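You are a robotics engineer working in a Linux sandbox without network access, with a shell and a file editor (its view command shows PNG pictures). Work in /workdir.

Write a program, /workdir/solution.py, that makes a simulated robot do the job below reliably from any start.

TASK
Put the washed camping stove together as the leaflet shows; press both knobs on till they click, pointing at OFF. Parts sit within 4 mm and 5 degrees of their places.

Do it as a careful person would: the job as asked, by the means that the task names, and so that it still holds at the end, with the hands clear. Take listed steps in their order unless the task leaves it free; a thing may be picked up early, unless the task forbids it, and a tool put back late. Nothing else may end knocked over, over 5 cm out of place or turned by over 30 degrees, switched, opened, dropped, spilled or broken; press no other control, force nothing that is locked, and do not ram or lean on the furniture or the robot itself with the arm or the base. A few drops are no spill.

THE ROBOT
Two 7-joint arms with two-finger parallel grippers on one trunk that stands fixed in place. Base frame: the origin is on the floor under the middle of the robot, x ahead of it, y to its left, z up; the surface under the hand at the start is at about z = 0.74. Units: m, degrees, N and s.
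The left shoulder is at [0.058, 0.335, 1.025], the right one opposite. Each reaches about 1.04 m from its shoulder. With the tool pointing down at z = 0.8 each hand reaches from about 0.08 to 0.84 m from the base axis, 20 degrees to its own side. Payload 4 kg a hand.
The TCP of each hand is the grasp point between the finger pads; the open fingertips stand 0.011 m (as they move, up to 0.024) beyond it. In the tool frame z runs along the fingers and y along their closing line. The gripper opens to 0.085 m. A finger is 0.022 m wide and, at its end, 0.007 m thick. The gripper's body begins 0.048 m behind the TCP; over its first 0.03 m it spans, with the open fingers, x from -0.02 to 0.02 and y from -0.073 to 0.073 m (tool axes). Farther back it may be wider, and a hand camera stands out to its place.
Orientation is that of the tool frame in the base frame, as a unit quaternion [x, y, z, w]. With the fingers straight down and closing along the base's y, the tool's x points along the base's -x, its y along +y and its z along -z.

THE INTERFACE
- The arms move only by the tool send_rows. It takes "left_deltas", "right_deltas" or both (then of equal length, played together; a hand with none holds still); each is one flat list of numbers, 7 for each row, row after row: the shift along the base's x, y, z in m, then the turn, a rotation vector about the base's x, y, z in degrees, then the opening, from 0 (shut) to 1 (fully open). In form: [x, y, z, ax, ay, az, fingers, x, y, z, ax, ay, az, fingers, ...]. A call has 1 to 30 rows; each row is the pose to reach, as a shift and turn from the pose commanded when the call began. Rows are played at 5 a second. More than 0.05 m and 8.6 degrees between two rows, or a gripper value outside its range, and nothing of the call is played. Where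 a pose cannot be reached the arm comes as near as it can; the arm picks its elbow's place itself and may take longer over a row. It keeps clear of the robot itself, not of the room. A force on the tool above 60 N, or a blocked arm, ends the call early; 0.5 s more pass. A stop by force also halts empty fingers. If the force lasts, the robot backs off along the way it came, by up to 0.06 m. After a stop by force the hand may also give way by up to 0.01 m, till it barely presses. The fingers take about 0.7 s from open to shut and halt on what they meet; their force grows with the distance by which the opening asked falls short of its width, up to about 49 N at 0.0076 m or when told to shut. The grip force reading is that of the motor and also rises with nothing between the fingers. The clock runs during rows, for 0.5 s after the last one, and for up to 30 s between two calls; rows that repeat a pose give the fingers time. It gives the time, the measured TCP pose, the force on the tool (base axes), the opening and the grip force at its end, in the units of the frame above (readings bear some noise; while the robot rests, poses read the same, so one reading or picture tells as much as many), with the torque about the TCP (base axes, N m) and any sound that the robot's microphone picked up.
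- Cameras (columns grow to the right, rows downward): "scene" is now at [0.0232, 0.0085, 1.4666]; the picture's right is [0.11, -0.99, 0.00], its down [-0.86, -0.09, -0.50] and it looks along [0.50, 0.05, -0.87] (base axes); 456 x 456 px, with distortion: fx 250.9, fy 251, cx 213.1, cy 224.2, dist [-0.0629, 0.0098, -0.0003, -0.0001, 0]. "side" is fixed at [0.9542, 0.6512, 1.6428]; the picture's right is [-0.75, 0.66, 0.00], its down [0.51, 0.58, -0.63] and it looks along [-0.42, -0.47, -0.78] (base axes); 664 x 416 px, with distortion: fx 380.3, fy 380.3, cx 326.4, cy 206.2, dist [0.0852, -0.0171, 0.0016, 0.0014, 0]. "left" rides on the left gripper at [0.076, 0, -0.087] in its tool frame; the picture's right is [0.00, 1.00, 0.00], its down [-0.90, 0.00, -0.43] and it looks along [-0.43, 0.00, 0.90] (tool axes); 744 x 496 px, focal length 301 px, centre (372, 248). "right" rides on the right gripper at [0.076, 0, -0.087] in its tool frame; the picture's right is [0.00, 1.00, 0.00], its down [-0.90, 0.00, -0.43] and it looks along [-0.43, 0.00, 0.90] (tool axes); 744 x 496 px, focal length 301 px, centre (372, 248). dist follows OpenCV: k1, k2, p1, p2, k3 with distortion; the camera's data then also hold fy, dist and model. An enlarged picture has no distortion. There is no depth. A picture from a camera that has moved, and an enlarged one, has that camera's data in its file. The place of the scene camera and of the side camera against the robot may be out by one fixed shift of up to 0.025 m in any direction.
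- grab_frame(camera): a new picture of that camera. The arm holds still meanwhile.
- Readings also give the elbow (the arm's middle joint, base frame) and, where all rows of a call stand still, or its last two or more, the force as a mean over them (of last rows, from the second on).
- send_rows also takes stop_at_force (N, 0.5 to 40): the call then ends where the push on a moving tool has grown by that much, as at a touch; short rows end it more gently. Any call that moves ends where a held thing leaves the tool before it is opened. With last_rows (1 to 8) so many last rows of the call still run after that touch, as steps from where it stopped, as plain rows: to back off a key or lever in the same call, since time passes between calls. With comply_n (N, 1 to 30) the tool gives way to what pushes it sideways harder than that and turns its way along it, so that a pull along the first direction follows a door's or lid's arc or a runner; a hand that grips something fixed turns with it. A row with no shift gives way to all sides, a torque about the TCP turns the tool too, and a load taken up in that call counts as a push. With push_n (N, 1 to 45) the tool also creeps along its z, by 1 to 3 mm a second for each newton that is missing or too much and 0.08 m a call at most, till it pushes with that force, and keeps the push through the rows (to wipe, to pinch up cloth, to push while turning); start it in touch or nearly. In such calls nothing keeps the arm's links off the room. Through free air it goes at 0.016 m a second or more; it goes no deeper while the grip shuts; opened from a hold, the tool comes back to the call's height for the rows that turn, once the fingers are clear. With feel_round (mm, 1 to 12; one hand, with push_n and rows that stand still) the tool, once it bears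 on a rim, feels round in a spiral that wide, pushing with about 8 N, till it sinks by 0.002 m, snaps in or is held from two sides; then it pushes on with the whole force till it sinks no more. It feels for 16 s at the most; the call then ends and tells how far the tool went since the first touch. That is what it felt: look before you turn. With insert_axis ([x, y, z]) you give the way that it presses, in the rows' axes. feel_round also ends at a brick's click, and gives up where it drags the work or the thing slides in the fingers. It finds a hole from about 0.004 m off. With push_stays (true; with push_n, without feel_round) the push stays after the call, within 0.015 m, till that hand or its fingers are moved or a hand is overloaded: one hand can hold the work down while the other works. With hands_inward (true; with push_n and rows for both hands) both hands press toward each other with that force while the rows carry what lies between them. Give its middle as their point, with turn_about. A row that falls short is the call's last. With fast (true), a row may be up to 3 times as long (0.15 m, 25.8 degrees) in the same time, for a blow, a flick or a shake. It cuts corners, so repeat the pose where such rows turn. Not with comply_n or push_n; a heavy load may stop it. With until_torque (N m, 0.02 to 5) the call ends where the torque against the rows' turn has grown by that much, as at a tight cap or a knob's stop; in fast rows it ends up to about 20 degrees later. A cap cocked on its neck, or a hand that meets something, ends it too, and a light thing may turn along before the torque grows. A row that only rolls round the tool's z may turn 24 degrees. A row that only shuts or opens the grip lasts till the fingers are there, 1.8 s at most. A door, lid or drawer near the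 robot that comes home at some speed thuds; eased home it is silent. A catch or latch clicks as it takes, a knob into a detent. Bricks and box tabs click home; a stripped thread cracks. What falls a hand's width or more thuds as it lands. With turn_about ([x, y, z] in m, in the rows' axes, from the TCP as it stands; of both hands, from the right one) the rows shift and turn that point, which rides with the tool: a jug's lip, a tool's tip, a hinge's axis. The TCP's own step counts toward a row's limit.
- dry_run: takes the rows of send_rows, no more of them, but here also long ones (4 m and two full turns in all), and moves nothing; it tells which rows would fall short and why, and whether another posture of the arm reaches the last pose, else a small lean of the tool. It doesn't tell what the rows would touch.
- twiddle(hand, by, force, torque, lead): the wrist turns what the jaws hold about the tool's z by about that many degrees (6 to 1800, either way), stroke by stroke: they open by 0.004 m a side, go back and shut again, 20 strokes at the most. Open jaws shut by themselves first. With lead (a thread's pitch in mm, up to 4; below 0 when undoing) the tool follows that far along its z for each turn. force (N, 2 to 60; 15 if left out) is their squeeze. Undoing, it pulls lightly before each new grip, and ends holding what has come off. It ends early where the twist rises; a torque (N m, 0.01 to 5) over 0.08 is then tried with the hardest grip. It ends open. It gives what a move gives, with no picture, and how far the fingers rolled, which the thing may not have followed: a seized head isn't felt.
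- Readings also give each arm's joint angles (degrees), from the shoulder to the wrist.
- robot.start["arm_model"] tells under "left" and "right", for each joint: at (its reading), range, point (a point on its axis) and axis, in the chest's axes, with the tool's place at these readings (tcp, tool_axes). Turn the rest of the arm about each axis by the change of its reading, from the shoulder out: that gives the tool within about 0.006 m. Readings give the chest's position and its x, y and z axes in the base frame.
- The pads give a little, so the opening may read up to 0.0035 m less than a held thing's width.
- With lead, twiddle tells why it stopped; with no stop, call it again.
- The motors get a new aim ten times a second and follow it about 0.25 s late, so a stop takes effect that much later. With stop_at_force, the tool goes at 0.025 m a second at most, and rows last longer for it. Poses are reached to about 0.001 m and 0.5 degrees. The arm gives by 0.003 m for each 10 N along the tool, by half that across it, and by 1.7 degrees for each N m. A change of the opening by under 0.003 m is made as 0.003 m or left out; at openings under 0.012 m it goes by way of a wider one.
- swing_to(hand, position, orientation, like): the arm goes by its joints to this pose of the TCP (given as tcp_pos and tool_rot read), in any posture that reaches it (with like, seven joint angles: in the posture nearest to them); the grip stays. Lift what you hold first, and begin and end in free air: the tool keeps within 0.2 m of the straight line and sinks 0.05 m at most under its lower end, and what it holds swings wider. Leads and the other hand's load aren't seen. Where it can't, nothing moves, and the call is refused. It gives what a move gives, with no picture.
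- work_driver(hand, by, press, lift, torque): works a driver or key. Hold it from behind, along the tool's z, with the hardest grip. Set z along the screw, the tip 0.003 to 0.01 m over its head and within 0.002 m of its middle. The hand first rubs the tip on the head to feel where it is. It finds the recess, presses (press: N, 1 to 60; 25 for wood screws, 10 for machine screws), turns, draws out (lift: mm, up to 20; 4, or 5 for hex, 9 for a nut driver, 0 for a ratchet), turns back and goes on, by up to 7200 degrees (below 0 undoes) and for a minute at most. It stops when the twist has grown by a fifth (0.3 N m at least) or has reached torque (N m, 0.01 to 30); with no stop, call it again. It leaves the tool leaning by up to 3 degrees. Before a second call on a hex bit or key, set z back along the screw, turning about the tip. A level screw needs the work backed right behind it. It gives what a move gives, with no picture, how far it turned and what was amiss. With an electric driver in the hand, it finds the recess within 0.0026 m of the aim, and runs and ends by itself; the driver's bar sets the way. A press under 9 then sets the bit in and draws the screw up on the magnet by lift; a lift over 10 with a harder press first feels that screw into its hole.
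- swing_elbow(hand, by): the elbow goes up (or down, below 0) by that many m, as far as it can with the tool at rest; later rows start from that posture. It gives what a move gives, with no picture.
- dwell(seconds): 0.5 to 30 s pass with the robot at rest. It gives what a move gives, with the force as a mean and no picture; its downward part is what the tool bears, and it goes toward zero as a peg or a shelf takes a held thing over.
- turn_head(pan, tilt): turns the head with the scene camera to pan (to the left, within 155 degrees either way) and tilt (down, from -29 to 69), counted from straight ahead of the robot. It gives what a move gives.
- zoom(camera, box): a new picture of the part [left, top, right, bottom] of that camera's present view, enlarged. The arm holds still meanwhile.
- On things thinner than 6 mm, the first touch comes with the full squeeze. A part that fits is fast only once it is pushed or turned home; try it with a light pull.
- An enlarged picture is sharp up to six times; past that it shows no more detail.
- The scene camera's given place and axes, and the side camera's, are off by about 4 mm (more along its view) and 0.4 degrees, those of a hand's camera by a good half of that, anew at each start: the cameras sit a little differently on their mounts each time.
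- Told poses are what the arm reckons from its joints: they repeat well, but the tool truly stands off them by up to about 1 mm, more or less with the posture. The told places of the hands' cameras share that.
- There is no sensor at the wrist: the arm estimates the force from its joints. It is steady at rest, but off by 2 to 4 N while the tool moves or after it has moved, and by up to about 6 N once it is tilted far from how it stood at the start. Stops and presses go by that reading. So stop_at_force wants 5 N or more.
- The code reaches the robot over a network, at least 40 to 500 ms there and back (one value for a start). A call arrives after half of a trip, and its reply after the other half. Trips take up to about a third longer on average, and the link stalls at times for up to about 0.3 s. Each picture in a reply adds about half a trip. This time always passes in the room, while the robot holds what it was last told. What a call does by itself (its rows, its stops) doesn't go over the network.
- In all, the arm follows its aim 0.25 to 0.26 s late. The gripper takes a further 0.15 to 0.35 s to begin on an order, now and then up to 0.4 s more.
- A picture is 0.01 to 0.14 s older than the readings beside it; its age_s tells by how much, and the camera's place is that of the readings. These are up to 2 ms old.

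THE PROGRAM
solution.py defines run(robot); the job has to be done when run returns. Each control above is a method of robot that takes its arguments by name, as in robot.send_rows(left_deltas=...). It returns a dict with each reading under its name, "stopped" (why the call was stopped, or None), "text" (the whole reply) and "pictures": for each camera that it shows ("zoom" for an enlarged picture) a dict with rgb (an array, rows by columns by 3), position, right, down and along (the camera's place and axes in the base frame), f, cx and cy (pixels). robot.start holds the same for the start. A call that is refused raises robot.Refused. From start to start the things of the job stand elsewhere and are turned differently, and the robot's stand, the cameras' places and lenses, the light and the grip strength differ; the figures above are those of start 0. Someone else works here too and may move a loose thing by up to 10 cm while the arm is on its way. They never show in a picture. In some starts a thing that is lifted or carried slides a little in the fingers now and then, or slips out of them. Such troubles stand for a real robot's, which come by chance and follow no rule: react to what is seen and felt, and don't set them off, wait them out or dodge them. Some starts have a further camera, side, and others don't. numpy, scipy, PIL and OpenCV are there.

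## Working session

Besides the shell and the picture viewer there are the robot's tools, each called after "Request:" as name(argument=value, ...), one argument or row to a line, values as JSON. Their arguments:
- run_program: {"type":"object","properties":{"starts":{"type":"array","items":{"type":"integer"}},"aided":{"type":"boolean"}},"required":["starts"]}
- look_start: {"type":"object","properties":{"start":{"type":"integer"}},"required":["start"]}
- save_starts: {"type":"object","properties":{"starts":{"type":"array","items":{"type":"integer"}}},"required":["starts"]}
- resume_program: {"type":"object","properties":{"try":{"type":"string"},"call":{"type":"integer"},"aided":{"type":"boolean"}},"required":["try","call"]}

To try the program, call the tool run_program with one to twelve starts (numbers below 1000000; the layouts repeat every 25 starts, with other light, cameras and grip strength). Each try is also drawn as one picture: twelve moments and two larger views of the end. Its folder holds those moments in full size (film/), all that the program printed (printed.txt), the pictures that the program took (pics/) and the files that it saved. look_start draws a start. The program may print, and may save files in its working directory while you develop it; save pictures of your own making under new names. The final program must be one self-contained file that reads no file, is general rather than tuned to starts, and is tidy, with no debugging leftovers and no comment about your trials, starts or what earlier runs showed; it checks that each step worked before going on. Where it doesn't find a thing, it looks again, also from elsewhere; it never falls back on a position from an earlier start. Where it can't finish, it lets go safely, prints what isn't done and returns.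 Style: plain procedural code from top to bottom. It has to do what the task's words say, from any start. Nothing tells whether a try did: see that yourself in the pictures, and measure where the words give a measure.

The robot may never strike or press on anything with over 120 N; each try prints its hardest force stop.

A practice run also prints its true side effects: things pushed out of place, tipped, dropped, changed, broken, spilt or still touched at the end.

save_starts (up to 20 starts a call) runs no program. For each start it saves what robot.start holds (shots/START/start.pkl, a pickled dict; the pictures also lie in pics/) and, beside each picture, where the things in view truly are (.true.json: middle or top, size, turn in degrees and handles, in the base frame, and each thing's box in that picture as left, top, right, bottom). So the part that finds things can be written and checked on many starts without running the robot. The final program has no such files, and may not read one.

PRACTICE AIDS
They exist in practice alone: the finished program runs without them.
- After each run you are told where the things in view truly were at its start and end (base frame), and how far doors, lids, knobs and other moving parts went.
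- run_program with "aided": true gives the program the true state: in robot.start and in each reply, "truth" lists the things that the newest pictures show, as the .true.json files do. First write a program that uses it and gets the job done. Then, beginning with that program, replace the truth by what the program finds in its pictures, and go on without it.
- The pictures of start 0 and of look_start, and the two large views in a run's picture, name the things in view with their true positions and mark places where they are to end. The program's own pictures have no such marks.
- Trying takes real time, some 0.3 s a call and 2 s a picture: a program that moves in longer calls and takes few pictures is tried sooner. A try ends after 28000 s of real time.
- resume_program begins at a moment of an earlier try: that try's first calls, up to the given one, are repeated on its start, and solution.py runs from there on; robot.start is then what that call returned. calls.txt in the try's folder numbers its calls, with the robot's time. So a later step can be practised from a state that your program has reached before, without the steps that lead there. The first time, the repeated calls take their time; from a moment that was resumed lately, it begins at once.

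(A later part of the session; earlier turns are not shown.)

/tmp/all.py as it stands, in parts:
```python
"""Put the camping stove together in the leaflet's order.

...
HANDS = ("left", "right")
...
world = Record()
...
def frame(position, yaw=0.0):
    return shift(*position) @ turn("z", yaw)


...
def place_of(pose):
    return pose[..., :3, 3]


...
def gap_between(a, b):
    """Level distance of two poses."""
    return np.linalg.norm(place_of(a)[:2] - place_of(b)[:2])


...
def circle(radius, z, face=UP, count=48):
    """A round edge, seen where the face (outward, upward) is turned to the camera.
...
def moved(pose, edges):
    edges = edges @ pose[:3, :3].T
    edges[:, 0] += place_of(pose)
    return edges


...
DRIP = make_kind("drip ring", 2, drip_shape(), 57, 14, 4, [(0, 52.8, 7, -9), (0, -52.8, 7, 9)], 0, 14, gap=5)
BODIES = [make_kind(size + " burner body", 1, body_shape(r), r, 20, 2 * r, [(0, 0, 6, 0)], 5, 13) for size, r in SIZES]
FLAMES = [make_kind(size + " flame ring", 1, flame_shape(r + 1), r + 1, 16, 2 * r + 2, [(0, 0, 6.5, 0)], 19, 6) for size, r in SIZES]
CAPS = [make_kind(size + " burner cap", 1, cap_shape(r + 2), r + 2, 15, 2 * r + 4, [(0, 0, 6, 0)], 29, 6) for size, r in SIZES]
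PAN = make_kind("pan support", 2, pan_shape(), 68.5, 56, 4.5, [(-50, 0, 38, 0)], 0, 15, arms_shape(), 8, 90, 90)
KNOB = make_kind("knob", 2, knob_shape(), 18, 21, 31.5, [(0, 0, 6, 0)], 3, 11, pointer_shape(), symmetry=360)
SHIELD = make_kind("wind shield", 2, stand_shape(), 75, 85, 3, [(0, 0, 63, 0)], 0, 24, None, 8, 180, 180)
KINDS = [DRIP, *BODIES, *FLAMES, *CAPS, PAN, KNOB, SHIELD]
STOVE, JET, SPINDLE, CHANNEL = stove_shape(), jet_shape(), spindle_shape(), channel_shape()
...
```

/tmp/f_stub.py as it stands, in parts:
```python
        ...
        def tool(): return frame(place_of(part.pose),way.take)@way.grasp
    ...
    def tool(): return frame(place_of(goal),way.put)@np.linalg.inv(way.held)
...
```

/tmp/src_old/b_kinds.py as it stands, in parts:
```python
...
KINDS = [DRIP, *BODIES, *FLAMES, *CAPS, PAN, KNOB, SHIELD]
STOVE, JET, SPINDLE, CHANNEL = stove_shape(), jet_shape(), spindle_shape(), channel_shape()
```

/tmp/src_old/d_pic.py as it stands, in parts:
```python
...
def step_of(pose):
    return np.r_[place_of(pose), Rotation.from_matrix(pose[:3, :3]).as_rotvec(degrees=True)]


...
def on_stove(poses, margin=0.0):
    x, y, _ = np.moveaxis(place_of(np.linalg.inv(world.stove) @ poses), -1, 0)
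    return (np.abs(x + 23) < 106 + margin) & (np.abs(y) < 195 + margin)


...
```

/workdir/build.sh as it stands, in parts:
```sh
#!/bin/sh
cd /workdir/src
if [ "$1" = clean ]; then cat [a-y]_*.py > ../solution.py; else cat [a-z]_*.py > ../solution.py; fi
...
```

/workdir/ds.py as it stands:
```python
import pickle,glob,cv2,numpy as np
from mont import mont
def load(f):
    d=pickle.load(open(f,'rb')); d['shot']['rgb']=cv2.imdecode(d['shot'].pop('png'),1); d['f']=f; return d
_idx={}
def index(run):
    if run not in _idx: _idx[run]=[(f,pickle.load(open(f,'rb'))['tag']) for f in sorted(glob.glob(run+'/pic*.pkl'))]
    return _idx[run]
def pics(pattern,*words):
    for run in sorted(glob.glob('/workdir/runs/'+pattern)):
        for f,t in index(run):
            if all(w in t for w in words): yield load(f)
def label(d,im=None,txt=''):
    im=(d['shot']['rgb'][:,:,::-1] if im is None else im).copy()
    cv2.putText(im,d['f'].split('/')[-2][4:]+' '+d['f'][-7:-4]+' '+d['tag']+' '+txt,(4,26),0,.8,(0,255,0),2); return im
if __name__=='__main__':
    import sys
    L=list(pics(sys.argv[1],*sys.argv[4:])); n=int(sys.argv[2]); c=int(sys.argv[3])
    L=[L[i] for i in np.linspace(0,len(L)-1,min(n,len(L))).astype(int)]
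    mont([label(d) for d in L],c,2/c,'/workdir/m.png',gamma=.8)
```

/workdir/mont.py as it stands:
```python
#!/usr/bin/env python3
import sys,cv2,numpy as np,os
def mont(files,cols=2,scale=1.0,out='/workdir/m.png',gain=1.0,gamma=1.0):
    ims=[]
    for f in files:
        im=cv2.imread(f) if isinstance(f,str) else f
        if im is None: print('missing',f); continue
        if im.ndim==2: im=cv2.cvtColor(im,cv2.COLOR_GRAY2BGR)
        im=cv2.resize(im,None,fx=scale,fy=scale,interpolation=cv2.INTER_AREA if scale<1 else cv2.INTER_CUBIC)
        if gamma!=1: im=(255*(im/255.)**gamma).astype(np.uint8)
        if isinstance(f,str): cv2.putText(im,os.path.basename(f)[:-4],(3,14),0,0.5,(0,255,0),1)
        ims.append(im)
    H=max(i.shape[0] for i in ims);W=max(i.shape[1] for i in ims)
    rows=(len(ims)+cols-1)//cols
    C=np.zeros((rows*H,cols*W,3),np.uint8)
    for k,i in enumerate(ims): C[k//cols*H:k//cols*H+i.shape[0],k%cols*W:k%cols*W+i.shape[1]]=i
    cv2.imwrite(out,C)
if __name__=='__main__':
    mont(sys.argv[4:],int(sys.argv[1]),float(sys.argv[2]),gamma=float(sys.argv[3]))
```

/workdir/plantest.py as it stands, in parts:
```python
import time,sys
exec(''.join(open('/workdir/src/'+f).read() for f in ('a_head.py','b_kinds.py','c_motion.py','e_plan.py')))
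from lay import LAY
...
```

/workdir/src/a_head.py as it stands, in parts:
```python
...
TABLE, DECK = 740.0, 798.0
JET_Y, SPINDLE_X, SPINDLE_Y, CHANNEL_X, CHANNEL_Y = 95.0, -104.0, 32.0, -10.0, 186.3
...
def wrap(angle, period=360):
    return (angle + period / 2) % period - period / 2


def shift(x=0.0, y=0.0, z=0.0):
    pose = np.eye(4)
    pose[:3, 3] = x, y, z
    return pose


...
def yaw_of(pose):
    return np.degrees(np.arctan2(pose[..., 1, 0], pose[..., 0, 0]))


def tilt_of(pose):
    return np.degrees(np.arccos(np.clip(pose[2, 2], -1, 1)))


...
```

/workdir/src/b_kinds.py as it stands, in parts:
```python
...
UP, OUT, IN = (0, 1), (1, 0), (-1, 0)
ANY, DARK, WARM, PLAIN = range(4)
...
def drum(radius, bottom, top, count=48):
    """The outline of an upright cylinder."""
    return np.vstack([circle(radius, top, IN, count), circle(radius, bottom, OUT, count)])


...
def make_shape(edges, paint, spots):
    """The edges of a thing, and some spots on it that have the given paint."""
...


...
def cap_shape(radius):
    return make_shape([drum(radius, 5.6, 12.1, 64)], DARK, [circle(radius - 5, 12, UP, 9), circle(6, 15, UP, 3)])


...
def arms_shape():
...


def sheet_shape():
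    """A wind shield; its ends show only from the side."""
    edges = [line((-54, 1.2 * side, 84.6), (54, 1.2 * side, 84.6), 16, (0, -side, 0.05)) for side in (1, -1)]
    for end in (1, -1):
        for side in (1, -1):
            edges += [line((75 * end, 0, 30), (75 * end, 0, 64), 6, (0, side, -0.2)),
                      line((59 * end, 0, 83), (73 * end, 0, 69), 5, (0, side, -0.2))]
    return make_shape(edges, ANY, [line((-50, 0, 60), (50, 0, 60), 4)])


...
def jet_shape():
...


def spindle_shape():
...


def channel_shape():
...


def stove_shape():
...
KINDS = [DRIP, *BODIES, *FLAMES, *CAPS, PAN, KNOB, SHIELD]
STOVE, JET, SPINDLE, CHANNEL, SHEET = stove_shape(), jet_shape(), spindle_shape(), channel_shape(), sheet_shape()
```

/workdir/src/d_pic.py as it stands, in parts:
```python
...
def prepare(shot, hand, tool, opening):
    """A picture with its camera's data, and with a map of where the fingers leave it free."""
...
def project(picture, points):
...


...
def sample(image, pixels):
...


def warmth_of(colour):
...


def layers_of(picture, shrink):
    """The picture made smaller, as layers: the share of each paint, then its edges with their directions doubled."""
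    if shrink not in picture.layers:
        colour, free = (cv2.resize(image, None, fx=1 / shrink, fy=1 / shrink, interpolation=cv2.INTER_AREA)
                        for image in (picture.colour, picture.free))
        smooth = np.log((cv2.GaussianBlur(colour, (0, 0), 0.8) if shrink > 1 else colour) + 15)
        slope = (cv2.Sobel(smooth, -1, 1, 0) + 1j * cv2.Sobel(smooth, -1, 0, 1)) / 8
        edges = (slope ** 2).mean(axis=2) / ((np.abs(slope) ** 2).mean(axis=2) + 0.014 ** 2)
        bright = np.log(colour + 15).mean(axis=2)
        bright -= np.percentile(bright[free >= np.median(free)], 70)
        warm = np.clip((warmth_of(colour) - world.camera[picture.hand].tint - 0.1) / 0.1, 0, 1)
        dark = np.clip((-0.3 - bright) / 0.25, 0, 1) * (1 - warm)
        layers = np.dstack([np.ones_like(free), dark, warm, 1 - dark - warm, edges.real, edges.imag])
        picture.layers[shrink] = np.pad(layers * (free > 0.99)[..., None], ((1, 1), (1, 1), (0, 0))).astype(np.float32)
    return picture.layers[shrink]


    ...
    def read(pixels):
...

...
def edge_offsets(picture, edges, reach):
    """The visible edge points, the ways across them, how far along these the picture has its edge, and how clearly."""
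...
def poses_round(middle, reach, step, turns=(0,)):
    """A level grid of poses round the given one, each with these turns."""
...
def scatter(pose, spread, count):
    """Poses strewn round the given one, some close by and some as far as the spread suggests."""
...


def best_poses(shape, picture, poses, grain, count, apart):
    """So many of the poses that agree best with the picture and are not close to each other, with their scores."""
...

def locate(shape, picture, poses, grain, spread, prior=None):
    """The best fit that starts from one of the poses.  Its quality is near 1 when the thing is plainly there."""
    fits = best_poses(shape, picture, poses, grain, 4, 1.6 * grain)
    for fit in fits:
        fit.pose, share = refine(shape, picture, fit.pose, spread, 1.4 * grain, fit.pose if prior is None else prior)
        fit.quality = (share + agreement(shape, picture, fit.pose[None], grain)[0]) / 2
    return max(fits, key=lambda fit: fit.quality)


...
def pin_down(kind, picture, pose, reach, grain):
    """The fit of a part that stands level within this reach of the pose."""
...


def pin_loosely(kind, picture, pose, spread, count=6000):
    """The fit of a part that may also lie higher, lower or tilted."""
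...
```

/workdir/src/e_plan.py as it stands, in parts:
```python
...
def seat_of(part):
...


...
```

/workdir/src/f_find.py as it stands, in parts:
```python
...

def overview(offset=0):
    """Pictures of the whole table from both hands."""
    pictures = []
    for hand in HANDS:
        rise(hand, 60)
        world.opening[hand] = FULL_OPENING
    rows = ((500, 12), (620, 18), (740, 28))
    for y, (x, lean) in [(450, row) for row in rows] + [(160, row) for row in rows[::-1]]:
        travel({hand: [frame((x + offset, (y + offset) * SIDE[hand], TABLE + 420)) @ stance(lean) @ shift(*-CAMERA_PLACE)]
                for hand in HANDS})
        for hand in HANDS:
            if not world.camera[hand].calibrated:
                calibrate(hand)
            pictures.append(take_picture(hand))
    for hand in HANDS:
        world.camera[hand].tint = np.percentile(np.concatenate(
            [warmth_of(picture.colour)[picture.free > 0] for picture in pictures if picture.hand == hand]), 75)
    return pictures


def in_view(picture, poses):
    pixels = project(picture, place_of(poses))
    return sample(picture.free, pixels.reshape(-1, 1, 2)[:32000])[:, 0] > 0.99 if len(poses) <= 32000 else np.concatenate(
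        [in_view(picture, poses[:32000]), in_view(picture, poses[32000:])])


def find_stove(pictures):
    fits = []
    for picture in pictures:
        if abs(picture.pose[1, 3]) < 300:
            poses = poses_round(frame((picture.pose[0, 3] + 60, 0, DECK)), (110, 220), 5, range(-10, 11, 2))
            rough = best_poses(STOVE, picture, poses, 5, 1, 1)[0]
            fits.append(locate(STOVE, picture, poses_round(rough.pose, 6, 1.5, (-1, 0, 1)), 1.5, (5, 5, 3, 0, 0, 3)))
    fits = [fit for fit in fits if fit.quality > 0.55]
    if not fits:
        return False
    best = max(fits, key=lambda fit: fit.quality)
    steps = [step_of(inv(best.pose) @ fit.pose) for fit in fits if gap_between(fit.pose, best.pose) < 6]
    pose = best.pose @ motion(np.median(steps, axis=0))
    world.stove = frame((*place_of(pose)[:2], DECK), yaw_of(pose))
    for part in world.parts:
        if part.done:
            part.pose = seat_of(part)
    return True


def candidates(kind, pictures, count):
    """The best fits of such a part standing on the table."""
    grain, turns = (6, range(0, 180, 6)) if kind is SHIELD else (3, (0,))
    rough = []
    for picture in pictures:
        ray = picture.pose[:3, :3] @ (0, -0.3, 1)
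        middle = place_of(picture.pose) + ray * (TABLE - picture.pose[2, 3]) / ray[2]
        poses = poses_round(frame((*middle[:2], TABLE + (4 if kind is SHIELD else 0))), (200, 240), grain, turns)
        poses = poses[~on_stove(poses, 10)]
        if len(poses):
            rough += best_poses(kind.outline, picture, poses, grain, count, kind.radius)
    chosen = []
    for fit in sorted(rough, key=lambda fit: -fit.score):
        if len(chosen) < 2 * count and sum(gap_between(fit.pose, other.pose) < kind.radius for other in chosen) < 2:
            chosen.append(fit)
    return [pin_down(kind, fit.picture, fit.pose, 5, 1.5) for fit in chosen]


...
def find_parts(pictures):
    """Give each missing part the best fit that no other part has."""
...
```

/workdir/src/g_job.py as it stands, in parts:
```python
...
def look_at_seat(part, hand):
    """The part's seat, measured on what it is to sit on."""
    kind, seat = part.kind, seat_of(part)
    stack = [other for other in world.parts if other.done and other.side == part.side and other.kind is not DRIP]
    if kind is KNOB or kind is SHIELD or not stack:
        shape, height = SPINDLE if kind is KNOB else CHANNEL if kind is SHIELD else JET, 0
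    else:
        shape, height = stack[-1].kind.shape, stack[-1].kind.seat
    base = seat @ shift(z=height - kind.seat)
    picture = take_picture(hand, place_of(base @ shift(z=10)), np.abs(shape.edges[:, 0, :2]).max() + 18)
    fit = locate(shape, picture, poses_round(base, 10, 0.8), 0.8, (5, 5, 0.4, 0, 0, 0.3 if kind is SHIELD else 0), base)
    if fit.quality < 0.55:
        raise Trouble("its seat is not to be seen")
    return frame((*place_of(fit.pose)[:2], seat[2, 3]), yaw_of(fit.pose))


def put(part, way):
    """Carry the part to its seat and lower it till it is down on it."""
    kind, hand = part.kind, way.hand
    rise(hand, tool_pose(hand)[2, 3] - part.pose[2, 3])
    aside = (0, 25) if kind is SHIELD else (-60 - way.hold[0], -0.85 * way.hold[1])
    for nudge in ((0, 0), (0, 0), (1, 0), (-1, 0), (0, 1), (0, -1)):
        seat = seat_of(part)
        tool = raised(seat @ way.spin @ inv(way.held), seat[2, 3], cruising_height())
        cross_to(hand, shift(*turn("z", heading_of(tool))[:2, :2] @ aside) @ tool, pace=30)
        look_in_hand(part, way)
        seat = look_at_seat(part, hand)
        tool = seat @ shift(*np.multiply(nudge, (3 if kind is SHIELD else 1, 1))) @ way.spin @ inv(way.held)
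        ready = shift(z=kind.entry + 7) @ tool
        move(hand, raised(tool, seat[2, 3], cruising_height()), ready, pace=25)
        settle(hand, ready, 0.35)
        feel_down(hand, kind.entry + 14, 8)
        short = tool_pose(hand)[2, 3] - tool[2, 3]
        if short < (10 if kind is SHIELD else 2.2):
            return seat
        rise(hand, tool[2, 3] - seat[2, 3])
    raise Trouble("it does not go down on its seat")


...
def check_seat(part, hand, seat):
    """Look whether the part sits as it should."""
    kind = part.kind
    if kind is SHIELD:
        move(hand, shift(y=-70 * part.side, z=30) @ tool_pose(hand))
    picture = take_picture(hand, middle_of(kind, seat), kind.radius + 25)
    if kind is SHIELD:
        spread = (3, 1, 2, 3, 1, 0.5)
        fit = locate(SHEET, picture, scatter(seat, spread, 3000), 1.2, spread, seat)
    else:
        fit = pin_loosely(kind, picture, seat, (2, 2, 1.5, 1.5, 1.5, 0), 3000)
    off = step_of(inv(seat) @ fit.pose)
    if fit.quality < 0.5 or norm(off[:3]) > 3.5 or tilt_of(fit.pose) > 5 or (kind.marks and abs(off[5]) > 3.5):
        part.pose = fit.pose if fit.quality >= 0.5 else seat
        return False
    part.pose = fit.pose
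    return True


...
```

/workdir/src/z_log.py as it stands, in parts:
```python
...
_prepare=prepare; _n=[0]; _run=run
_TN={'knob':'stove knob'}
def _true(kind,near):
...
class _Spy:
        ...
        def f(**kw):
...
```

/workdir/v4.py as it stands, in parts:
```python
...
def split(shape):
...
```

```bash
cd /workdir && cp -r src /tmp/src_v1 && cat > vt.py <<'EOF'
"""dev harness"""
import sys,os,time,pickle,glob
src=''.join(open('/workdir/src/'+f).read() for f in sorted(os.listdir('/workdir/src')) if f[0] in 'abcdefg' and f.endswith('.py'))
open('/tmp/all.py','w').write(src)
exec(compile(src,'/tmp/all.py','exec'))
import ds
from mont import mont
np.set_printoptions(suppress=True,precision=1,linewidth=200)
TN={'knob':'stove knob'}
def runs(*pats): return [r.split('/')[-1] for p in pats for r in sorted(glob.glob('/workdir/runs/'+p))]
def fresh():
    pairs = ([DRIP] * 2, BODIES, FLAMES, CAPS, [PAN] * 2, [KNOB] * 2, [SHIELD] * 2)
    world.parts = [Record(kind=kind, side=side, pose=None, stand=None, done=False) for pair in pairs for kind, side in zip(pair, (1, -1))]
    world.stove=None; world.leaflet_edges={1:320.,-1:320.}
def restore(d):
    s=d['state']; fresh(); world.camera={h:Record(**c) for h,c in s['camera'].items()}; world.stove=s['stove']
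    for p,v in zip(world.parts,s['parts']): p.pose,p.stand,p.done=v
    return None if s['part'] is None else world.parts[s['part']]
def P(d,rest=True):
    part=restore(d) if rest else None
    p=prepare(d['shot'],d['hand'],d['tool'],d['opening']); p.d=d; p.part=part; return p
def survey_pics(run):
    D=list(ds.pics(run,'overview'))[:12]; restore(D[-1]); fresh(); ps=[P(d,False) for d in D]
    for h in HANDS: world.camera[h].tint=np.percentile(np.concatenate([warmth_of(p.colour)[p.free>0] for p in ps if p.hand==h]),75)
    return ps
def tpose(kind,t): return frame(np.array(t['centre'])*1e3-[0,0,kind.height/2],t['yaw']+(45 if kind is PAN else 90))
def trues(kind,d): return [tpose(kind,t) for t in d['truth'] if t['name']==TN.get(kind.name,kind.name)]
def near(kind,d,pose):
    c=trues(kind,d); return min(c,key=lambda t:gap_between(t,pose)) if c else None
def true_stove(run):
    for d in ds.pics(run,'overview'):
        for t in d['truth']:
            if t['name']=='camping stove': return frame((t['centre'][0]*1e3+16,t['centre'][1]*1e3,798))
def overlay(p,items,txt='',mask=True,r=1.2):
    im=p.d['shot']['rgb'][:,:,::-1].copy(); im=(255*(im/255.)**.7).astype(np.uint8)
    if mask:
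        cs,_=cv2.findContours((p.free<.5).astype(np.uint8),cv2.RETR_LIST,cv2.CHAIN_APPROX_SIMPLE); cv2.drawContours(im,cs,-1,(255,255,0),1)
    for k,(shape,pose) in enumerate(items):
        e=moved(pose,shape.edges); e=e[((place_of(p.pose)-e[:,0])*e[:,2]).sum(1)>0]
        for u in project(p,e[:,0]):
            if np.all(np.abs(u)<5000): cv2.circle(im,(int(u[0]*16),int(u[1]*16)),int(r*16),[(255,0,255),(0,255,0),(0,255,255)][k%3],-1,cv2.LINE_AA,4)
    return ds.label(p.d,im,txt)
def curve_offsets(p,curves,pose,reach=1.0):
    out=[]
    for c in curves:
        e=moved(pose,c)
        if not (((place_of(p.pose)-e[:,0])*e[:,2]).sum(1)>0).any(): out.append(np.nan); continue
        _,_,o,t,_=edge_offsets(p,e,reach); out.append(np.median(o[t>.3]) if (t>.3).sum()>1 else np.nan)
    return out
EOF
python3 - <<'EOF'
import re
p='/workdir/src/d_pic.py'; s=open(p).read()
s=s.replace('''def locate(shape''','''def sweep(shape, picture, level, grain, turns=(0,)):
    """The poses on the plane of this height at which the shape's first edges, which lie level, show best."""
    points, ways, _ = np.moveaxis(shape.rim, 1, 0)
    xs, ys = (grain * np.arange(-(reach // grain), reach // grain + 1) for reach in (260, 320))
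    ray = picture.pose[:3, :3] @ (0, -0.3, 1)
    middle = place_of(picture.pose) + ray * (level - picture.pose[2, 3]) / ray[2]
    places = middle + np.dstack([*np.meshgrid(xs, ys), np.zeros((len(ys), len(xs)))])
    pixels = project(picture, places + (0, 0, points[:, 2].mean()))
    colour = cv2.GaussianBlur(picture.colour, (0, 0), grain / 4)
    field = edges_in(sample(colour, pixels)) * cv2.erode(sample(picture.free, pixels), None)
    half, peaks = int(norm(points[:, :2], axis=1).max() / grain) + 2, []
    for angle in turns:
        spin = np.exp(1j * np.radians(angle))
        cells, pattern = points[:, :2] @ (1, 1j) * spin / grain + half * (1 + 1j), np.zeros((2 * half + 1,) * 2, complex)
        np.add.at(pattern, (np.rint(cells.imag).astype(int), np.rint(cells.real).astype(int)), (ways[:, :2] @ (1, 1j) * spin) ** 2)
        score = -sum(cv2.filter2D(part(field).astype(np.float32), -1, part(pattern), borderType=cv2.BORDER_CONSTANT)
                     for part in (np.real, np.imag)) / len(points)
        top = (score == cv2.dilate(score, np.ones((5, 5)))) & (score > 0.1)
        peaks += [(value, place, angle) for value, place in zip(score[top], places[top])]
    return [frame(place, angle) for _, place, angle in sorted(peaks, key=lambda peak: -peak[0])[:60]]


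def locate(shape''')
s=s.replace('''        smooth = np.log((cv2.GaussianBlur(colour, (0, 0), 0.8) if shrink > 1 else colour) + 15)
        slope = (cv2.Sobel(smooth, -1, 1, 0) + 1j * cv2.Sobel(smooth, -1, 0, 1)) / 8
        edges = (slope ** 2).mean(axis=2) / ((np.abs(slope) ** 2).mean(axis=2) + 0.014 ** 2)
''','''        edges = edges_in(cv2.GaussianBlur(colour, (0, 0), 0.8) if shrink > 1 else colour)
''')
s=s.replace('''def layers_of(''','''def edges_in(colour):
    """For each pixel a complex number: how clear an edge it has, and twice the direction across it."""
    levels = np.log(colour + 15)
    slope = (cv2.Sobel(levels, -1, 1, 0) + 1j * cv2.Sobel(levels, -1, 0, 1)) / 8
    return (slope ** 2).mean(axis=2) / ((np.abs(slope) ** 2).mean(axis=2) + 0.014 ** 2)


def layers_of(''')
open(p,'w').write(s)
EOF
cat > w1.py <<'EOF'
exec(open('/workdir/vt.py').read())
def rim(shape,z,tol=2.):
    e=shape.edges; return e[(np.abs(e[:,0,2]-z)<=tol)&(np.abs(e[:,1,2])<.1)]
for k,z in zip(KINDS,(14,20,20,16,16,12,12,7,20,24.5)): k.outline.rim=rim(k.outline,z)
STOVE.rim=rim(STOVE,2.5,2.6)
for run in runs('015*','016*'):
    ps=survey_pics(run); t0=time.process_time(); out=[]
    M=true_stove(run)
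    r=[]
    for p in ps:
        if abs(p.pose[1,3])<300:
            L=sweep(STOVE,p,DECK,4,range(-10,11,2)); d=[gap_between(x,M)<6 for x in L]; r.append(d.index(True) if True in d else -1)
    out.append('stove %s'%r)
    for k in KINDS:
        T=[]
        for p in ps:
            for t in trues(k,p.d):
                if not any(gap_between(t,u)<5 for u in T): T.append(t)
        Ls=[sweep(k.outline,p,TABLE+(4 if k is SHIELD else 0),4 if k is SHIELD else 2,range(0,180,4) if k is SHIELD else (0,)) for p in ps]
        for t in T:
            r=[]
            for L in Ls:
                d=[gap_between(x,t)<(8 if k is SHIELD else 4) for x in L]
                if True in d: r.append(d.index(True))
            out.append('%s%s'%(''.join(w[0] for w in k.name.split()),''.join(str(min(x,9)) for x in sorted(r))))
    print(run,'%.1fs'%(time.process_time()-t0),' '.join(out),flush=True)
EOF
python3 w1.py
```

```text
015_start0 3.5s stove [0, 1, 0, 0, 0, 2] dr0011 dr0013 lbb00 sbb0134 lfr01115 sfr00 lbc00 sbc0000 ps0005 ps0001 k3 k1 ws00 ws1799
015_start1 3.4s stove [0, 0, 0, 0, -1, -1] dr000029 dr0000 lbb0000 sbb1234 lfr0013 sfr0001 lbc0 sbc0000 ps0 ps0000 k012399 k0256 ws07 ws099
015_start2 3.5s stove [0, 0, 0, 0, 0, 0] dr001 dr0000 lbb0000 sbb009 lfr00 sfr00 lbc00 sbc00 ps0000 ps000023 k0234 k1229 ws0 ws003
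016_start11 3.5s stove [0, 0, 0, 0, -1, -1] dr001 dr0000 lbb0000 sbb001 lfr0011 sfr000 lbc00 sbc0000 ps0000 ps0000 k135 k3345 ws009 ws006
016_start13 3.5s stove [0, 6, 0, 5, -1, -1] dr00 dr0000 lbb000 sbb0001 lfr0012 sfr0001 lbc00 sbc0000 ps0009 ps00 k0112 k1223 ws00 ws003
016_start16 3.5s stove [0, 3, 0, 0, 1, 11] dr0004 dr0029 lbb00 sbb0000 lfr0001 sfr000 lbc00 sbc0000 ps0000 ps000112 k355 k24 ws0099 ws0099
016_start20 3.7s stove [0, 0, 0, 0, -1, -1] dr0002 dr0000 lbb000 sbb0022 lfr000122 sfr00001 lbc0002 sbc000 ps023 ps00 k044 k1335 ws019 ws0
016_start21 3.7s stove [3, 0, 0, 0, 0, 0] dr002 dr0001 lbb0000 sbb023 lfr0012 sfr009 lbc001 sbc00 ps012 ps0000 k02 k233399 ws059 ws01
016_start22 3.7s stove [1, 0, 0, 0, 7, 4] dr0013 dr0001 lbb00013 sbb0012 lfr001 sfr0011 lbc0007 sbc00 ps0012 ps000022 k13 k24 ws099 ws00
016_start23 3.7s stove [0, 0, 0, 0, 0, 1] dr0001 dr0002 lbb000111 sbb013 lfr002 sfr000056 lbc00 sbc00 ps009 ps00023 k123 k347 ws259 ws00
016_start3 3.8s stove [6, 0, 5, 0, -1, -1] dr0000 dr0011 lbb0000 sbb03 lfr0024 sfr0000 lbc000 sbc00 ps00 ps01 k246 k0123 ws000 ws01
016_start4 3.9s stove [0, 0, 0, 0, 9, 4] dr0024 dr0000 lbb0017 sbb116 lfr0013 sfr0000 lbc00 sbc00 ps000011 ps0000 k11 k012 ws0179 ws009
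016_start6 3.9s stove [0, 1, 0, 0, 0, 0] dr0000 dr002 lbb0000 sbb117 lfr0149 sfr002235 lbc0001 sbc0029 ps00002 ps00003 k017 k0122 ws09 ws0001
016_start7 3.9s stove [-1, 0, 2, 0, 30, 0] dr0 dr0002 lbb000146 sbb22 lfr00 sfr000 lbc0001 sbc0 ps001 ps0002 k125 k0013 ws00299 ws01
016_start9 3.7s stove [-1, 4, 0, 0, 3, 6] dr0013 dr0001 lbb00 sbb029 lfr009 sfr0003 lbc0001 sbc00 ps001 ps00 k334 k3469 ws0014 ws00
```

```bash
cd /workdir && python3 - <<'EOF'
p='/workdir/src/d_pic.py'; s=open(p).read()
s=s.replace('''    """The poses on the plane of this height at which the shape's first edges, which lie level, show best."""
    points, ways, _ = np.moveaxis(shape.rim, 1, 0)
''','''    """The poses on a level plane, all over the picture, at which the shape's main rim shows best."""
    rims = shape.edges[np.abs(shape.edges[:, 1, 2]) < 0.1]
    heights = rims[:, 0, 2]
    alike = np.abs(heights[:, None] - heights) < 2.6
    points, ways, _ = np.moveaxis(rims[alike[np.argmax(alike.sum(axis=1) + heights / 100)]], 1, 0)
''')
s=s.replace('''    return [frame(place, angle) for _, place, angle in sorted(peaks, key=lambda peak: -peak[0])[:60]]
''','''    peaks.sort(key=lambda peak: -peak[0])
    return np.array([frame(place, angle) for _, place, angle in peaks[:60]] + [shift(*middle)])
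''')
open(p,'w').write(s)
p='/workdir/src/f_find.py'; s=open(p).read()
a=s.index('def in_view'); b=s.index('    fits = [fit for fit in fits if fit.quality > 0.55]')
s=s[:a]+'''def find_stove(pictures):
    fits = []
    for picture in pictures:
        if abs(picture.pose[1, 3]) < 300:
            rough = best_poses(STOVE, picture, sweep(STOVE, picture, DECK, 3, range(-12, 13, 3)), 4, 1, 1)[0]
            fits.append(locate(STOVE, picture, poses_round(rough.pose, 4.5, 1.5, (-1, 0, 1)), 1.5, (5, 5, 3, 0, 0, 3)))
'''+s[b:]
a=s.index('    grain, turns = (6'); b=s.index('    chosen = []')
s=s[:a]+'''    level, grain, turns = (TABLE + 4, 4, range(0, 180, 5)) if kind is SHIELD else (TABLE, 2, (0,))
    rough = []
    for picture in pictures:
        poses = sweep(kind.outline, picture, level, grain, turns)
        rough += best_poses(kind.outline, picture, poses, 1.5 * grain, count, kind.radius)
    rough = [fit for fit in rough if not on_stove(fit.pose, 10)]
'''+s[b:]
open(p,'w').write(s)
EOF
cat > w2.py <<'EOF'
exec(open('/workdir/vt.py').read())
_cand=candidates
def candidates(kind,pictures,count):
    r=_cand(kind,pictures,count); LOG.append((kind,r)); return r
for run in runs(*sys.argv[1:]):
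    ps=survey_pics(run); t0=time.process_time(); out=[]; LOG=[]
    M=true_stove(run)
    ok=find_stove(ps); out.append('stove %s'%(step_of(inv(M)@world.stove)[[0,1,5]] if ok else 'NONE'))
    find_parts(ps); dt=time.process_time()-t0
    for q in world.parts:
        k=q.kind; nm=''.join(w[0] for w in k.name.split())
        T=[t for p in ps for t in trues(k,p.d)]
        if q.pose is None: out.append(nm+' MISSING'); continue
        t=min(T,key=lambda t:gap_between(t,q.pose)); e=gap_between(t,q.pose); dy=wrap(yaw_of(t)-yaw_of(q.pose),k.symmetry) if k.symmetry>10 else 0
        if e>3.5 or abs(dy)>10: out.append('%s ERR %.1f %.0f'%(nm,e,dy))
    for k,fits in LOG:
        nm=''.join(w[0] for w in k.name.split()); T=[t for p in ps for t in trues(k,p.d)]
        good={}; bad=[0]; elsewhere=[0]
        for f in fits:
            t=min(T,key=lambda t:gap_between(t,f.pose))
            if gap_between(t,f.pose)<5: key=tuple(place_of(t)[:2].round()); good[key]=max(good.get(key,0),f.quality)
            elif any(norm(np.array(u['centre'][:2])*1e3-place_of(f.pose)[:2])<25 for p in ps for u in p.d['truth']): bad.append(f.quality)
            else: elsewhere.append(f.quality)
        out.append('%s %d/%d/%d'%(nm,100*min(good.values(),default=0),100*max(bad),100*max(elsewhere)))
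    print(run,'%.1fs'%dt,' | '.join(out),flush=True)
EOF
python3 w2.py '015*' '016*'
```

```text
015_start0 6.3s stove [ 0.6 -2.4  0.2] | dr 95/49/0 | lbb 88/60/0 | sbb 85/65/0 | lfr 89/58/41 | sfr 94/61/48 | lbc 98/0/65 | sbc 98/79/0 | ps 90/0/51 | k 86/58/50 | ws 75/0/40
015_start1 6.6s stove [-0.1  0.2 -0. ] | ws ERR 7.8 0 | dr 94/49/0 | lbb 92/64/0 | sbb 84/58/34 | lfr 92/78/52 | sfr 96/54/55 | lbc 99/0/56 | sbc 98/60/62 | ps 89/0/48 | k 87/53/53 | ws 81/90/40
015_start2 6.7s stove [ 1.  -0.3  0.2] | dr 95/49/0 | lbb 93/72/59 | sbb 95/60/63 | lfr 92/64/43 | sfr 92/52/42 | lbc 98/0/49 | sbc 98/68/0 | ps 89/0/51 | k 92/50/0 | ws 92/0/50
016_start11 6.4s stove [ 1.8 -0.   0.1] | dr 90/44/0 | lbb 97/64/0 | sbb 89/59/59 | lfr 95/66/44 | sfr 96/53/43 | lbc 98/0/66 | sbc 98/68/0 | ps 89/0/46 | k 89/58/52 | ws 91/92/39
016_start13 6.5s stove [-0.2  0.2  0. ] | dr 88/51/0 | lbb 92/61/0 | sbb 84/60/0 | lfr 94/61/36 | sfr 94/55/50 | lbc 99/0/58 | sbc 98/75/69 | ps 91/0/46 | k 90/61/62 | ws 72/0/43
016_start16 6.6s stove [-0.1 -0.5 -0.1] | dr 98/52/0 | lbb 95/79/0 | sbb 96/62/0 | lfr 96/78/53 | sfr 96/64/62 | lbc 98/0/57 | sbc 98/72/59 | ps 90/0/55 | k 90/60/53 | ws 76/56/57
016_start20 6.7s stove [-0.4 -0.3 -0. ] | dr 85/43/0 | lbb 89/74/0 | sbb 82/63/0 | lfr 95/73/41 | sfr 95/58/35 | lbc 98/0/69 | sbc 98/68/0 | ps 89/32/45 | k 86/51/54 | ws 92/0/41
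016_start21 6.6s stove [ 0.7  0.1 -0.1] | dr 97/52/0 | lbb 97/68/0 | sbb 91/59/0 | lfr 97/67/39 | sfr 95/51/41 | lbc 98/50/50 | sbc 98/67/0 | ps 91/0/45 | k 95/59/0 | ws 86/0/48
016_start22 6.7s stove [ 1.1 -0.6 -0. ] | ws ERR 7.1 -0 | dr 90/51/0 | lbb 96/72/0 | sbb 95/63/52 | lfr 95/75/42 | sfr 93/46/42 | lbc 98/0/64 | sbc 98/66/0 | ps 91/44/46 | k 89/61/0 | ws 76/93/45
016_start23 6.5s stove [0.5 0.9 0.1] | ws ERR 4.1 -0 | dr 83/46/0 | lbb 91/61/0 | sbb 81/61/45 | lfr 96/67/36 | sfr 94/49/44 | lbc 98/52/54 | sbc 98/67/0 | ps 91/0/55 | k 90/56/50 | ws 78/64/40
016_start3 6.5s stove [ 0.3  0.1 -0.1] | dr 98/49/0 | lbb 93/66/52 | sbb 88/56/32 | lfr 94/72/55 | sfr 92/49/52 | lbc 98/0/64 | sbc 98/75/0 | ps 91/0/55 | k 89/57/57 | ws 85/58/34
016_start4 6.2s stove [ 0.5 -0.1 -0. ] | dr 80/46/0 | lbb 92/70/52 | sbb 80/63/54 | lfr 93/79/46 | sfr 95/57/41 | lbc 98/0/61 | sbc 98/63/0 | ps 90/0/50 | k 89/49/55 | ws 92/0/54
016_start6 6.0s stove [ 0.8 -0.4 -0.1] | dr 97/49/0 | lbb 91/83/0 | sbb 96/55/0 | lfr 95/63/47 | sfr 95/48/51 | lbc 98/0/52 | sbc 98/74/55 | ps 89/0/54 | k 93/61/51 | ws 92/62/39
016_start7 6.2s stove [1.2 0.2 0.1] | dr 90/57/0 | lbb 92/58/0 | sbb 80/58/0 | lfr 95/64/48 | sfr 92/49/41 | lbc 98/0/59 | sbc 96/74/0 | ps 92/0/44 | k 86/54/44 | ws 89/0/45
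016_start9 6.6s stove [ 1.5 -0.2 -0.2] | dr 91/59/0 | lbb 92/67/57 | sbb 84/58/0 | lfr 95/67/38 | sfr 95/47/39 | lbc 98/0/59 | sbc 98/70/51 | ps 92/0/55 | k 89/48/52 | ws 80/0/51
```

```bash
cd /workdir && cat > w3.py <<'EOF'
exec(open('/workdir/vt.py').read())
def D(run,n): return ds.load('/workdir/runs/%s/pic%03d.pkl'%(run,n))
ims=[]
for run,n,k in (('015_start0',43,CAPS[0]),('015_start2',43,CAPS[0]),('015_start0',52,CAPS[0]),('015_start0',57,PAN)):
    d=D(run,n); p=P(d); t=trues(k,d)[0] if k is not PAN else near(k,d,seat_of(p.part))
    if n==43: f=pin_loosely(k,p,p.tool@d['state']['held'],(2,2,3,2.5,2.5,0),3000)
    elif n==52: f=locate(k.shape,p,poses_round(t,10,.8),.8,(5,5,.4,0,0,0),t)
    else: f=pin_loosely(k,p,seat_of(p.part),(2,2,1.5,1.5,1.5,0),3000)
    ims.append(overlay(p,[(k.shape,f.pose),(k.shape,t)]))
mont(ims,2,1.0)
EOF
python3 w3.py
```

```text
(no output)
```

View /workdir/m.png

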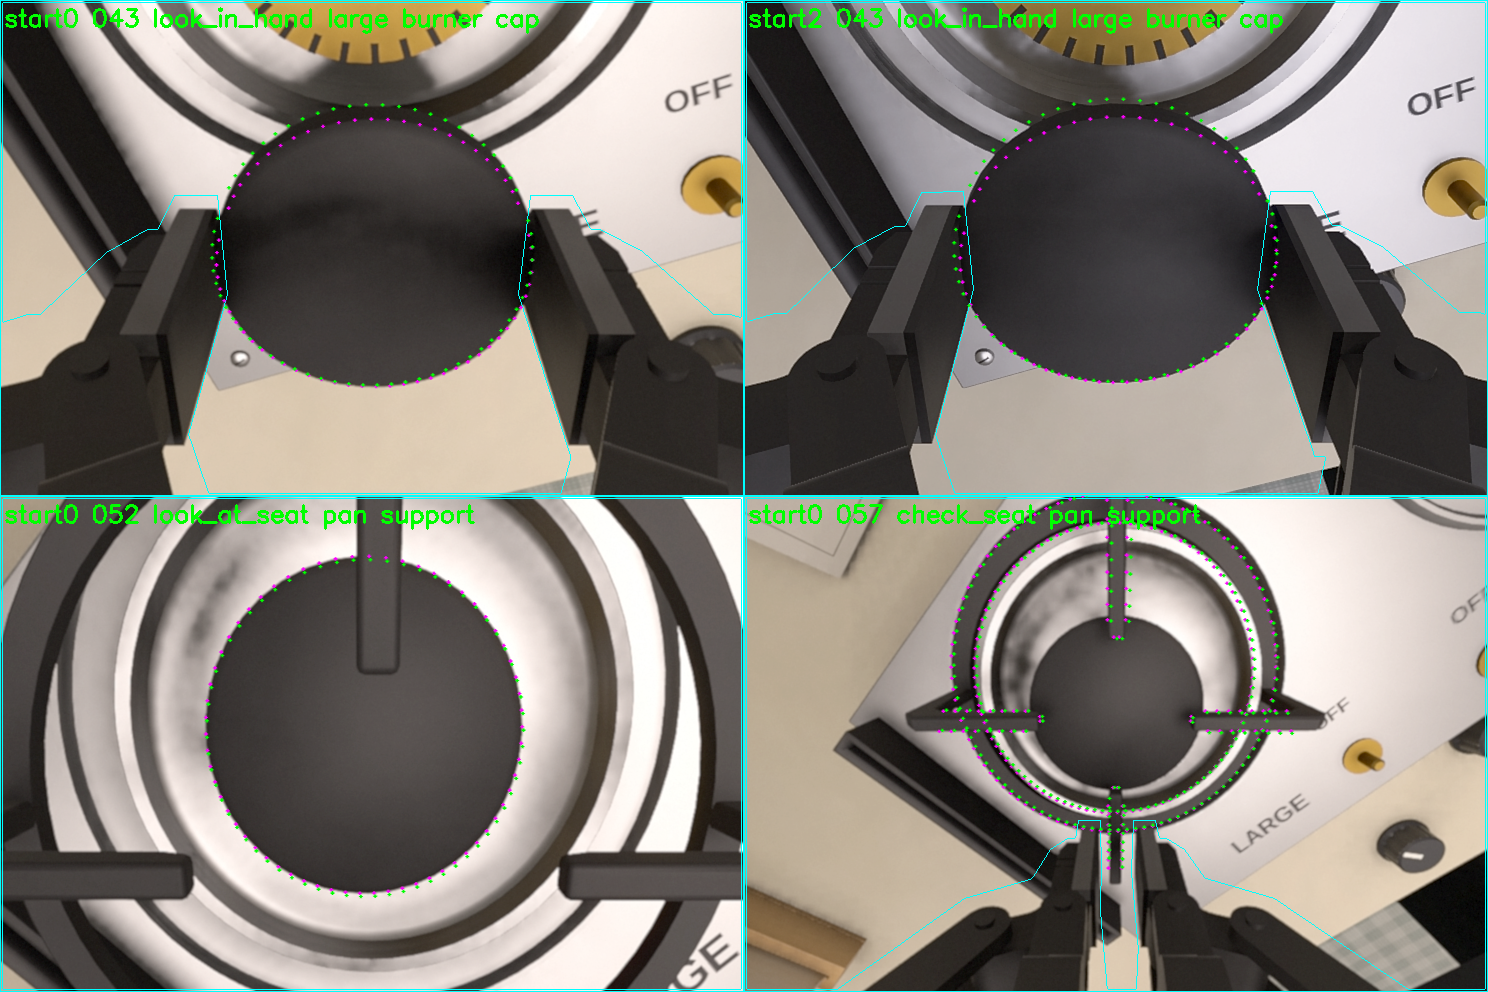

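```bash
cd /workdir && cat > w3.py <<'EOF'
exec(open('/workdir/vt.py').read())
def D(run,n): return ds.load('/workdir/runs/%s/pic%03d.pkl'%(run,n))
ims=[]
for run,n in (('015_start0',84),('015_start0',85),('015_start2',89),('015_start2',87)):
    d=D(run,n); p=P(d); seat=seat_of(p.part); M=true_stove(run)@shift(CHANNEL_X,CHANNEL_Y*p.part.side)
    if n in(84,85):
        f=locate(CHANNEL,p,poses_round(seat,10,.8),.8,(5,5,.4,0,0,.3),seat); ims.append(overlay(p,[(CHANNEL,f.pose),(CHANNEL,M)]))
    elif n==89:
        sp=(3,1,2,3,1,.5); f=locate(SHEET,p,scatter(seat,sp,3000),1.2,sp,seat); ims.append(overlay(p,[(SHEET,f.pose),(SHEET,M)]))
    else:
        f=pin_down(SHIELD,p,p.part.pose,12,1.2); ims.append(overlay(p,[(SHIELD.shape,f.pose)]))
mont(ims,2,1.0)
EOF
python3 w3.py
```

```text
(no output)
```

View /workdir/m.png

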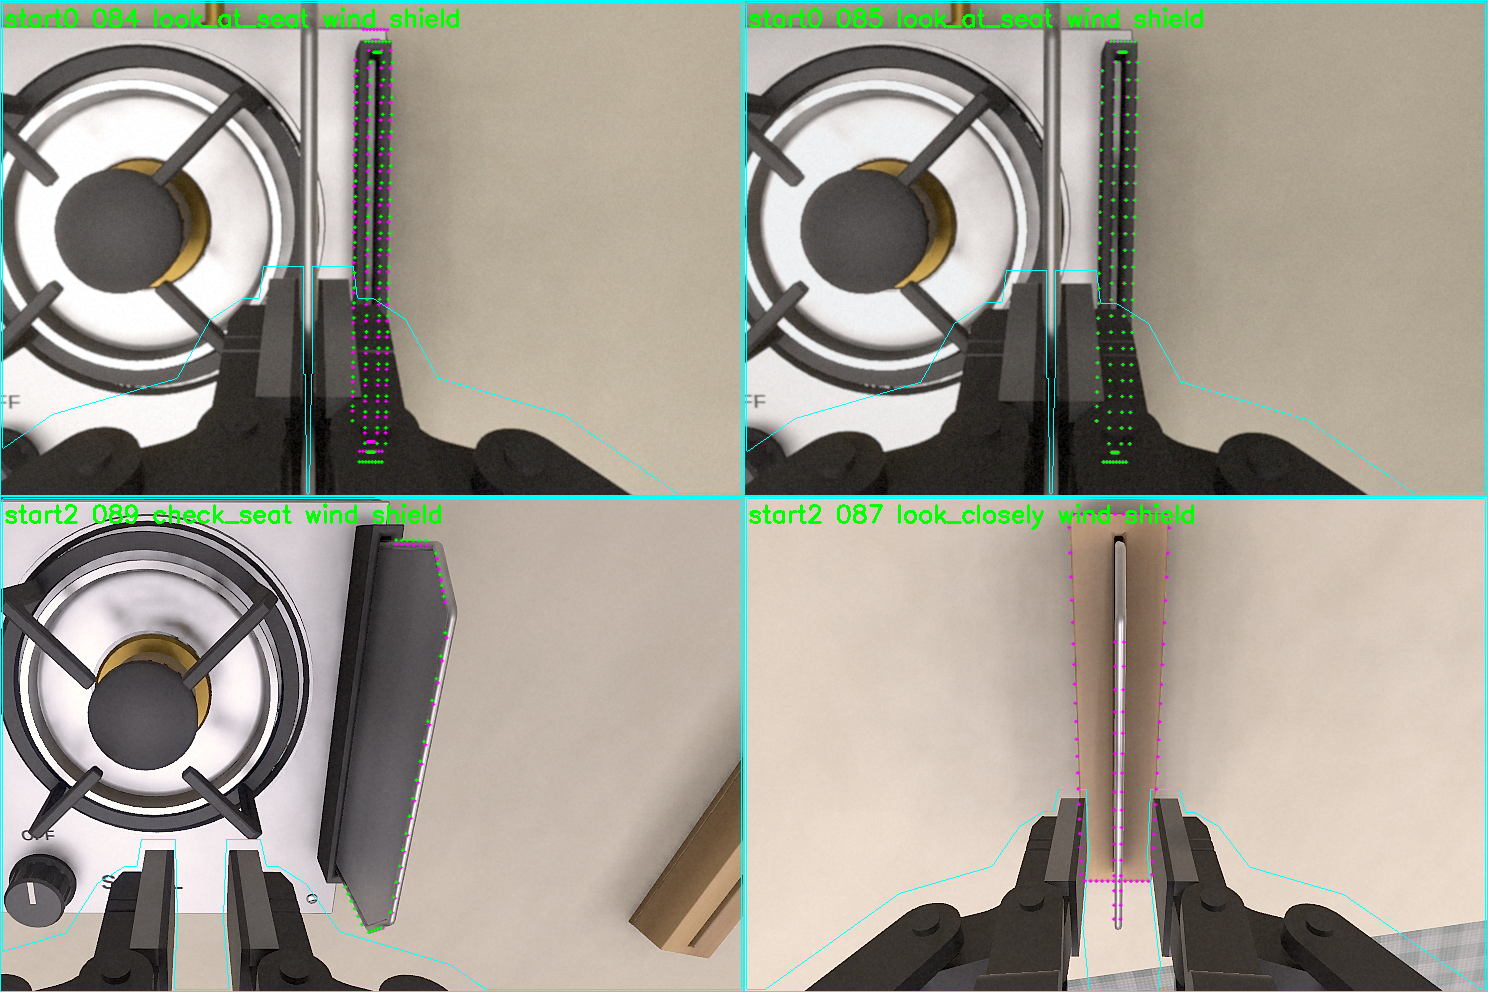

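```bash
cd /workdir && python3 - <<'EOF'
def sub(f,*pairs):
    p='/workdir/src/'+f; s=open(p).read()
    for a,b in pairs:
        assert s.count(a)==1,(f,a,s.count(a)); s=s.replace(a,b)
    open(p,'w').write(s)
sub('b_kinds.py',
('make_shape([drum(radius, 5.6, 12.1, 64)], DARK','make_shape([circle(radius, 12.1, UP, 64), circle(radius, 5.6, OUT, 64)], DARK'),
('''def sheet_shape():''','''def seated_pan_shape():
    """On the stove the ring's outer edge runs together with the dark rim round it."""
    return make_shape([circle(61, 6.9, OUT, 64), circle(61, 0, IN, 64), arms_shape().edges], DARK, [circle(64.5, 3, UP, 24)])


def sheet_shape():'''),
('STOVE, JET, SPINDLE, CHANNEL, SHEET = stove_shape(), jet_shape(), spindle_shape(), channel_shape(), sheet_shape()',
 'STOVE, JET, SPINDLE, CHANNEL = stove_shape(), jet_shape(), spindle_shape(), channel_shape()\nSHEET, SEATED_PAN = sheet_shape(), seated_pan_shape()'))
sub('d_pic.py',
('''    return max(fits, key=lambda fit: fit.quality)
''','''        fit.drift = 0 if prior is None else norm(step_of(inv(prior) @ fit.pose) / np.where(spread, spread, np.inf))
    return max(fits, key=lambda fit: fit.quality - 0.01 * fit.drift ** 2)
'''))
sub('g_job.py',
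('''other.side == part.side and other.kind is not DRIP]
    if kind is KNOB or kind is SHIELD or not stack:''','''other.side == part.side and (other.kind is DRIP) == (kind is PAN)]
    if kind is KNOB or kind is SHIELD or not stack:'''),
('aside = (0, 25) if','aside = (-70, 25) if'),
('''    else:
        fit = pin_loosely(kind, picture, seat, (2, 2, 1.5''','''    elif kind is PAN:
        spread = (2, 2, 1.5, 1, 1, 2)
        fit = locate(SEATED_PAN, picture, scatter(seat, spread, 3000), 1.2, spread, seat)
    else:
        fit = pin_loosely(kind, picture, seat, (2, 2, 1.5'''))
EOF
cat > sub.py <<'EOF'
def sub(f,*pairs):
    p='/workdir/src/'+f; s=open(p).read()
    for a,b in pairs:
        assert s.count(a)==1,(f,a,s.count(a)); s=s.replace(a,b)
    open(p,'w').write(s)
EOF
cat > w4.py <<'EOF'
exec(open('/workdir/vt.py').read())
for run in runs('015*','016_start22'):
    for d in ds.pics(run,'look_in_hand','cap'):
        p=P(d); k=p.part.kind; f=pin_loosely(k,p,p.tool@d['state']['held'],(2,2,3,2.5,2.5,0),3000); t=near(k,d,f.pose)
        print(run,d['f'][-7:-4],k.name,'%.2f'%f.quality,place_of(f.pose)-place_of(t),'%.1f'%tilt_of(f.pose))
    for d in ds.pics(run,'check_seat','pan'):
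        p=P(d); k=PAN; seat=seat_of(p.part); spread = (2, 2, 1.5, 1, 1, 2)
        f=locate(SEATED_PAN, p, scatter(seat, spread, 3000), 1.2, spread, seat); t=near(k,d,f.pose)
        print(run,d['f'][-7:-4],k.name,'%.2f'%f.quality,place_of(f.pose)-place_of(t),'%.1f'%tilt_of(f.pose),wrap(yaw_of(f.pose)-yaw_of(t),90).round(1))
EOF
python3 w4.py
```

```text
015_start0 043 large burner cap 0.90 [-0.3 -0.3  0.2] 0.6
015_start0 047 small burner cap 0.91 [-0.5  0.6 -0. ] 0.6
015_start0 053 pan support 0.82 [ 0.2 -0.7  3.2] 1.3 0.6
015_start0 057 pan support 0.72 [0.3 0.3 1. ] 0.5 0.6
015_start0 061 pan support 0.70 [0.8 0.4 0.7] 0.2 0.5
015_start0 065 pan support 0.78 [-0.4  1.  -0.3] 0.4 0.2
015_start0 069 pan support 0.77 [-0.2 -0.   0.3] 0.2 0.6
015_start1 039 large burner cap 0.89 [-0.7 -0.1  0.4] 0.3
015_start1 043 small burner cap 0.93 [-0.9 -0.5 -0.6] 3.2
015_start1 049 pan support 0.83 [ 0.2 -0.8  1.1] 1.1 -0.5
015_start1 055 pan support 0.82 [-0.6 -1.2  0.7] 0.6 -0.0
015_start2 043 large burner cap 0.89 [-0.8 -0.2 -0.2] 0.3
015_start2 045 large burner cap 0.92 [-1.2  0.6  0.7] 2.8
015_start2 047 large burner cap 0.91 [-1.2  0.   0.2] 3.0
015_start2 049 large burner cap 0.93 [-1.7 -0.   0.7] 3.1
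015_start2 053 small burner cap 0.91 [-1.   0.4  0.2] 0.5
015_start2 061 pan support 0.82 [-2.1  0.2  2.7] 1.9 -0.1
015_start2 065 pan support 0.75 [-0.4  0.1  0.7] 0.4 0.3
015_start2 071 pan support 0.89 [-1.1 -1.2  0.4] 1.8 -0.1
016_start22 039 large burner cap 0.92 [ 0.  -0.   0.5] 0.3
016_start22 043 small burner cap 0.91 [-1.2 -1.1 -0.4] 0.3
016_start22 049 pan support 0.73 [-0.5 -0.3  1.9] 0.5 -0.1
016_start22 053 pan support 0.79 [-0.2 -1.1  0.2] 0.1 0.0
```

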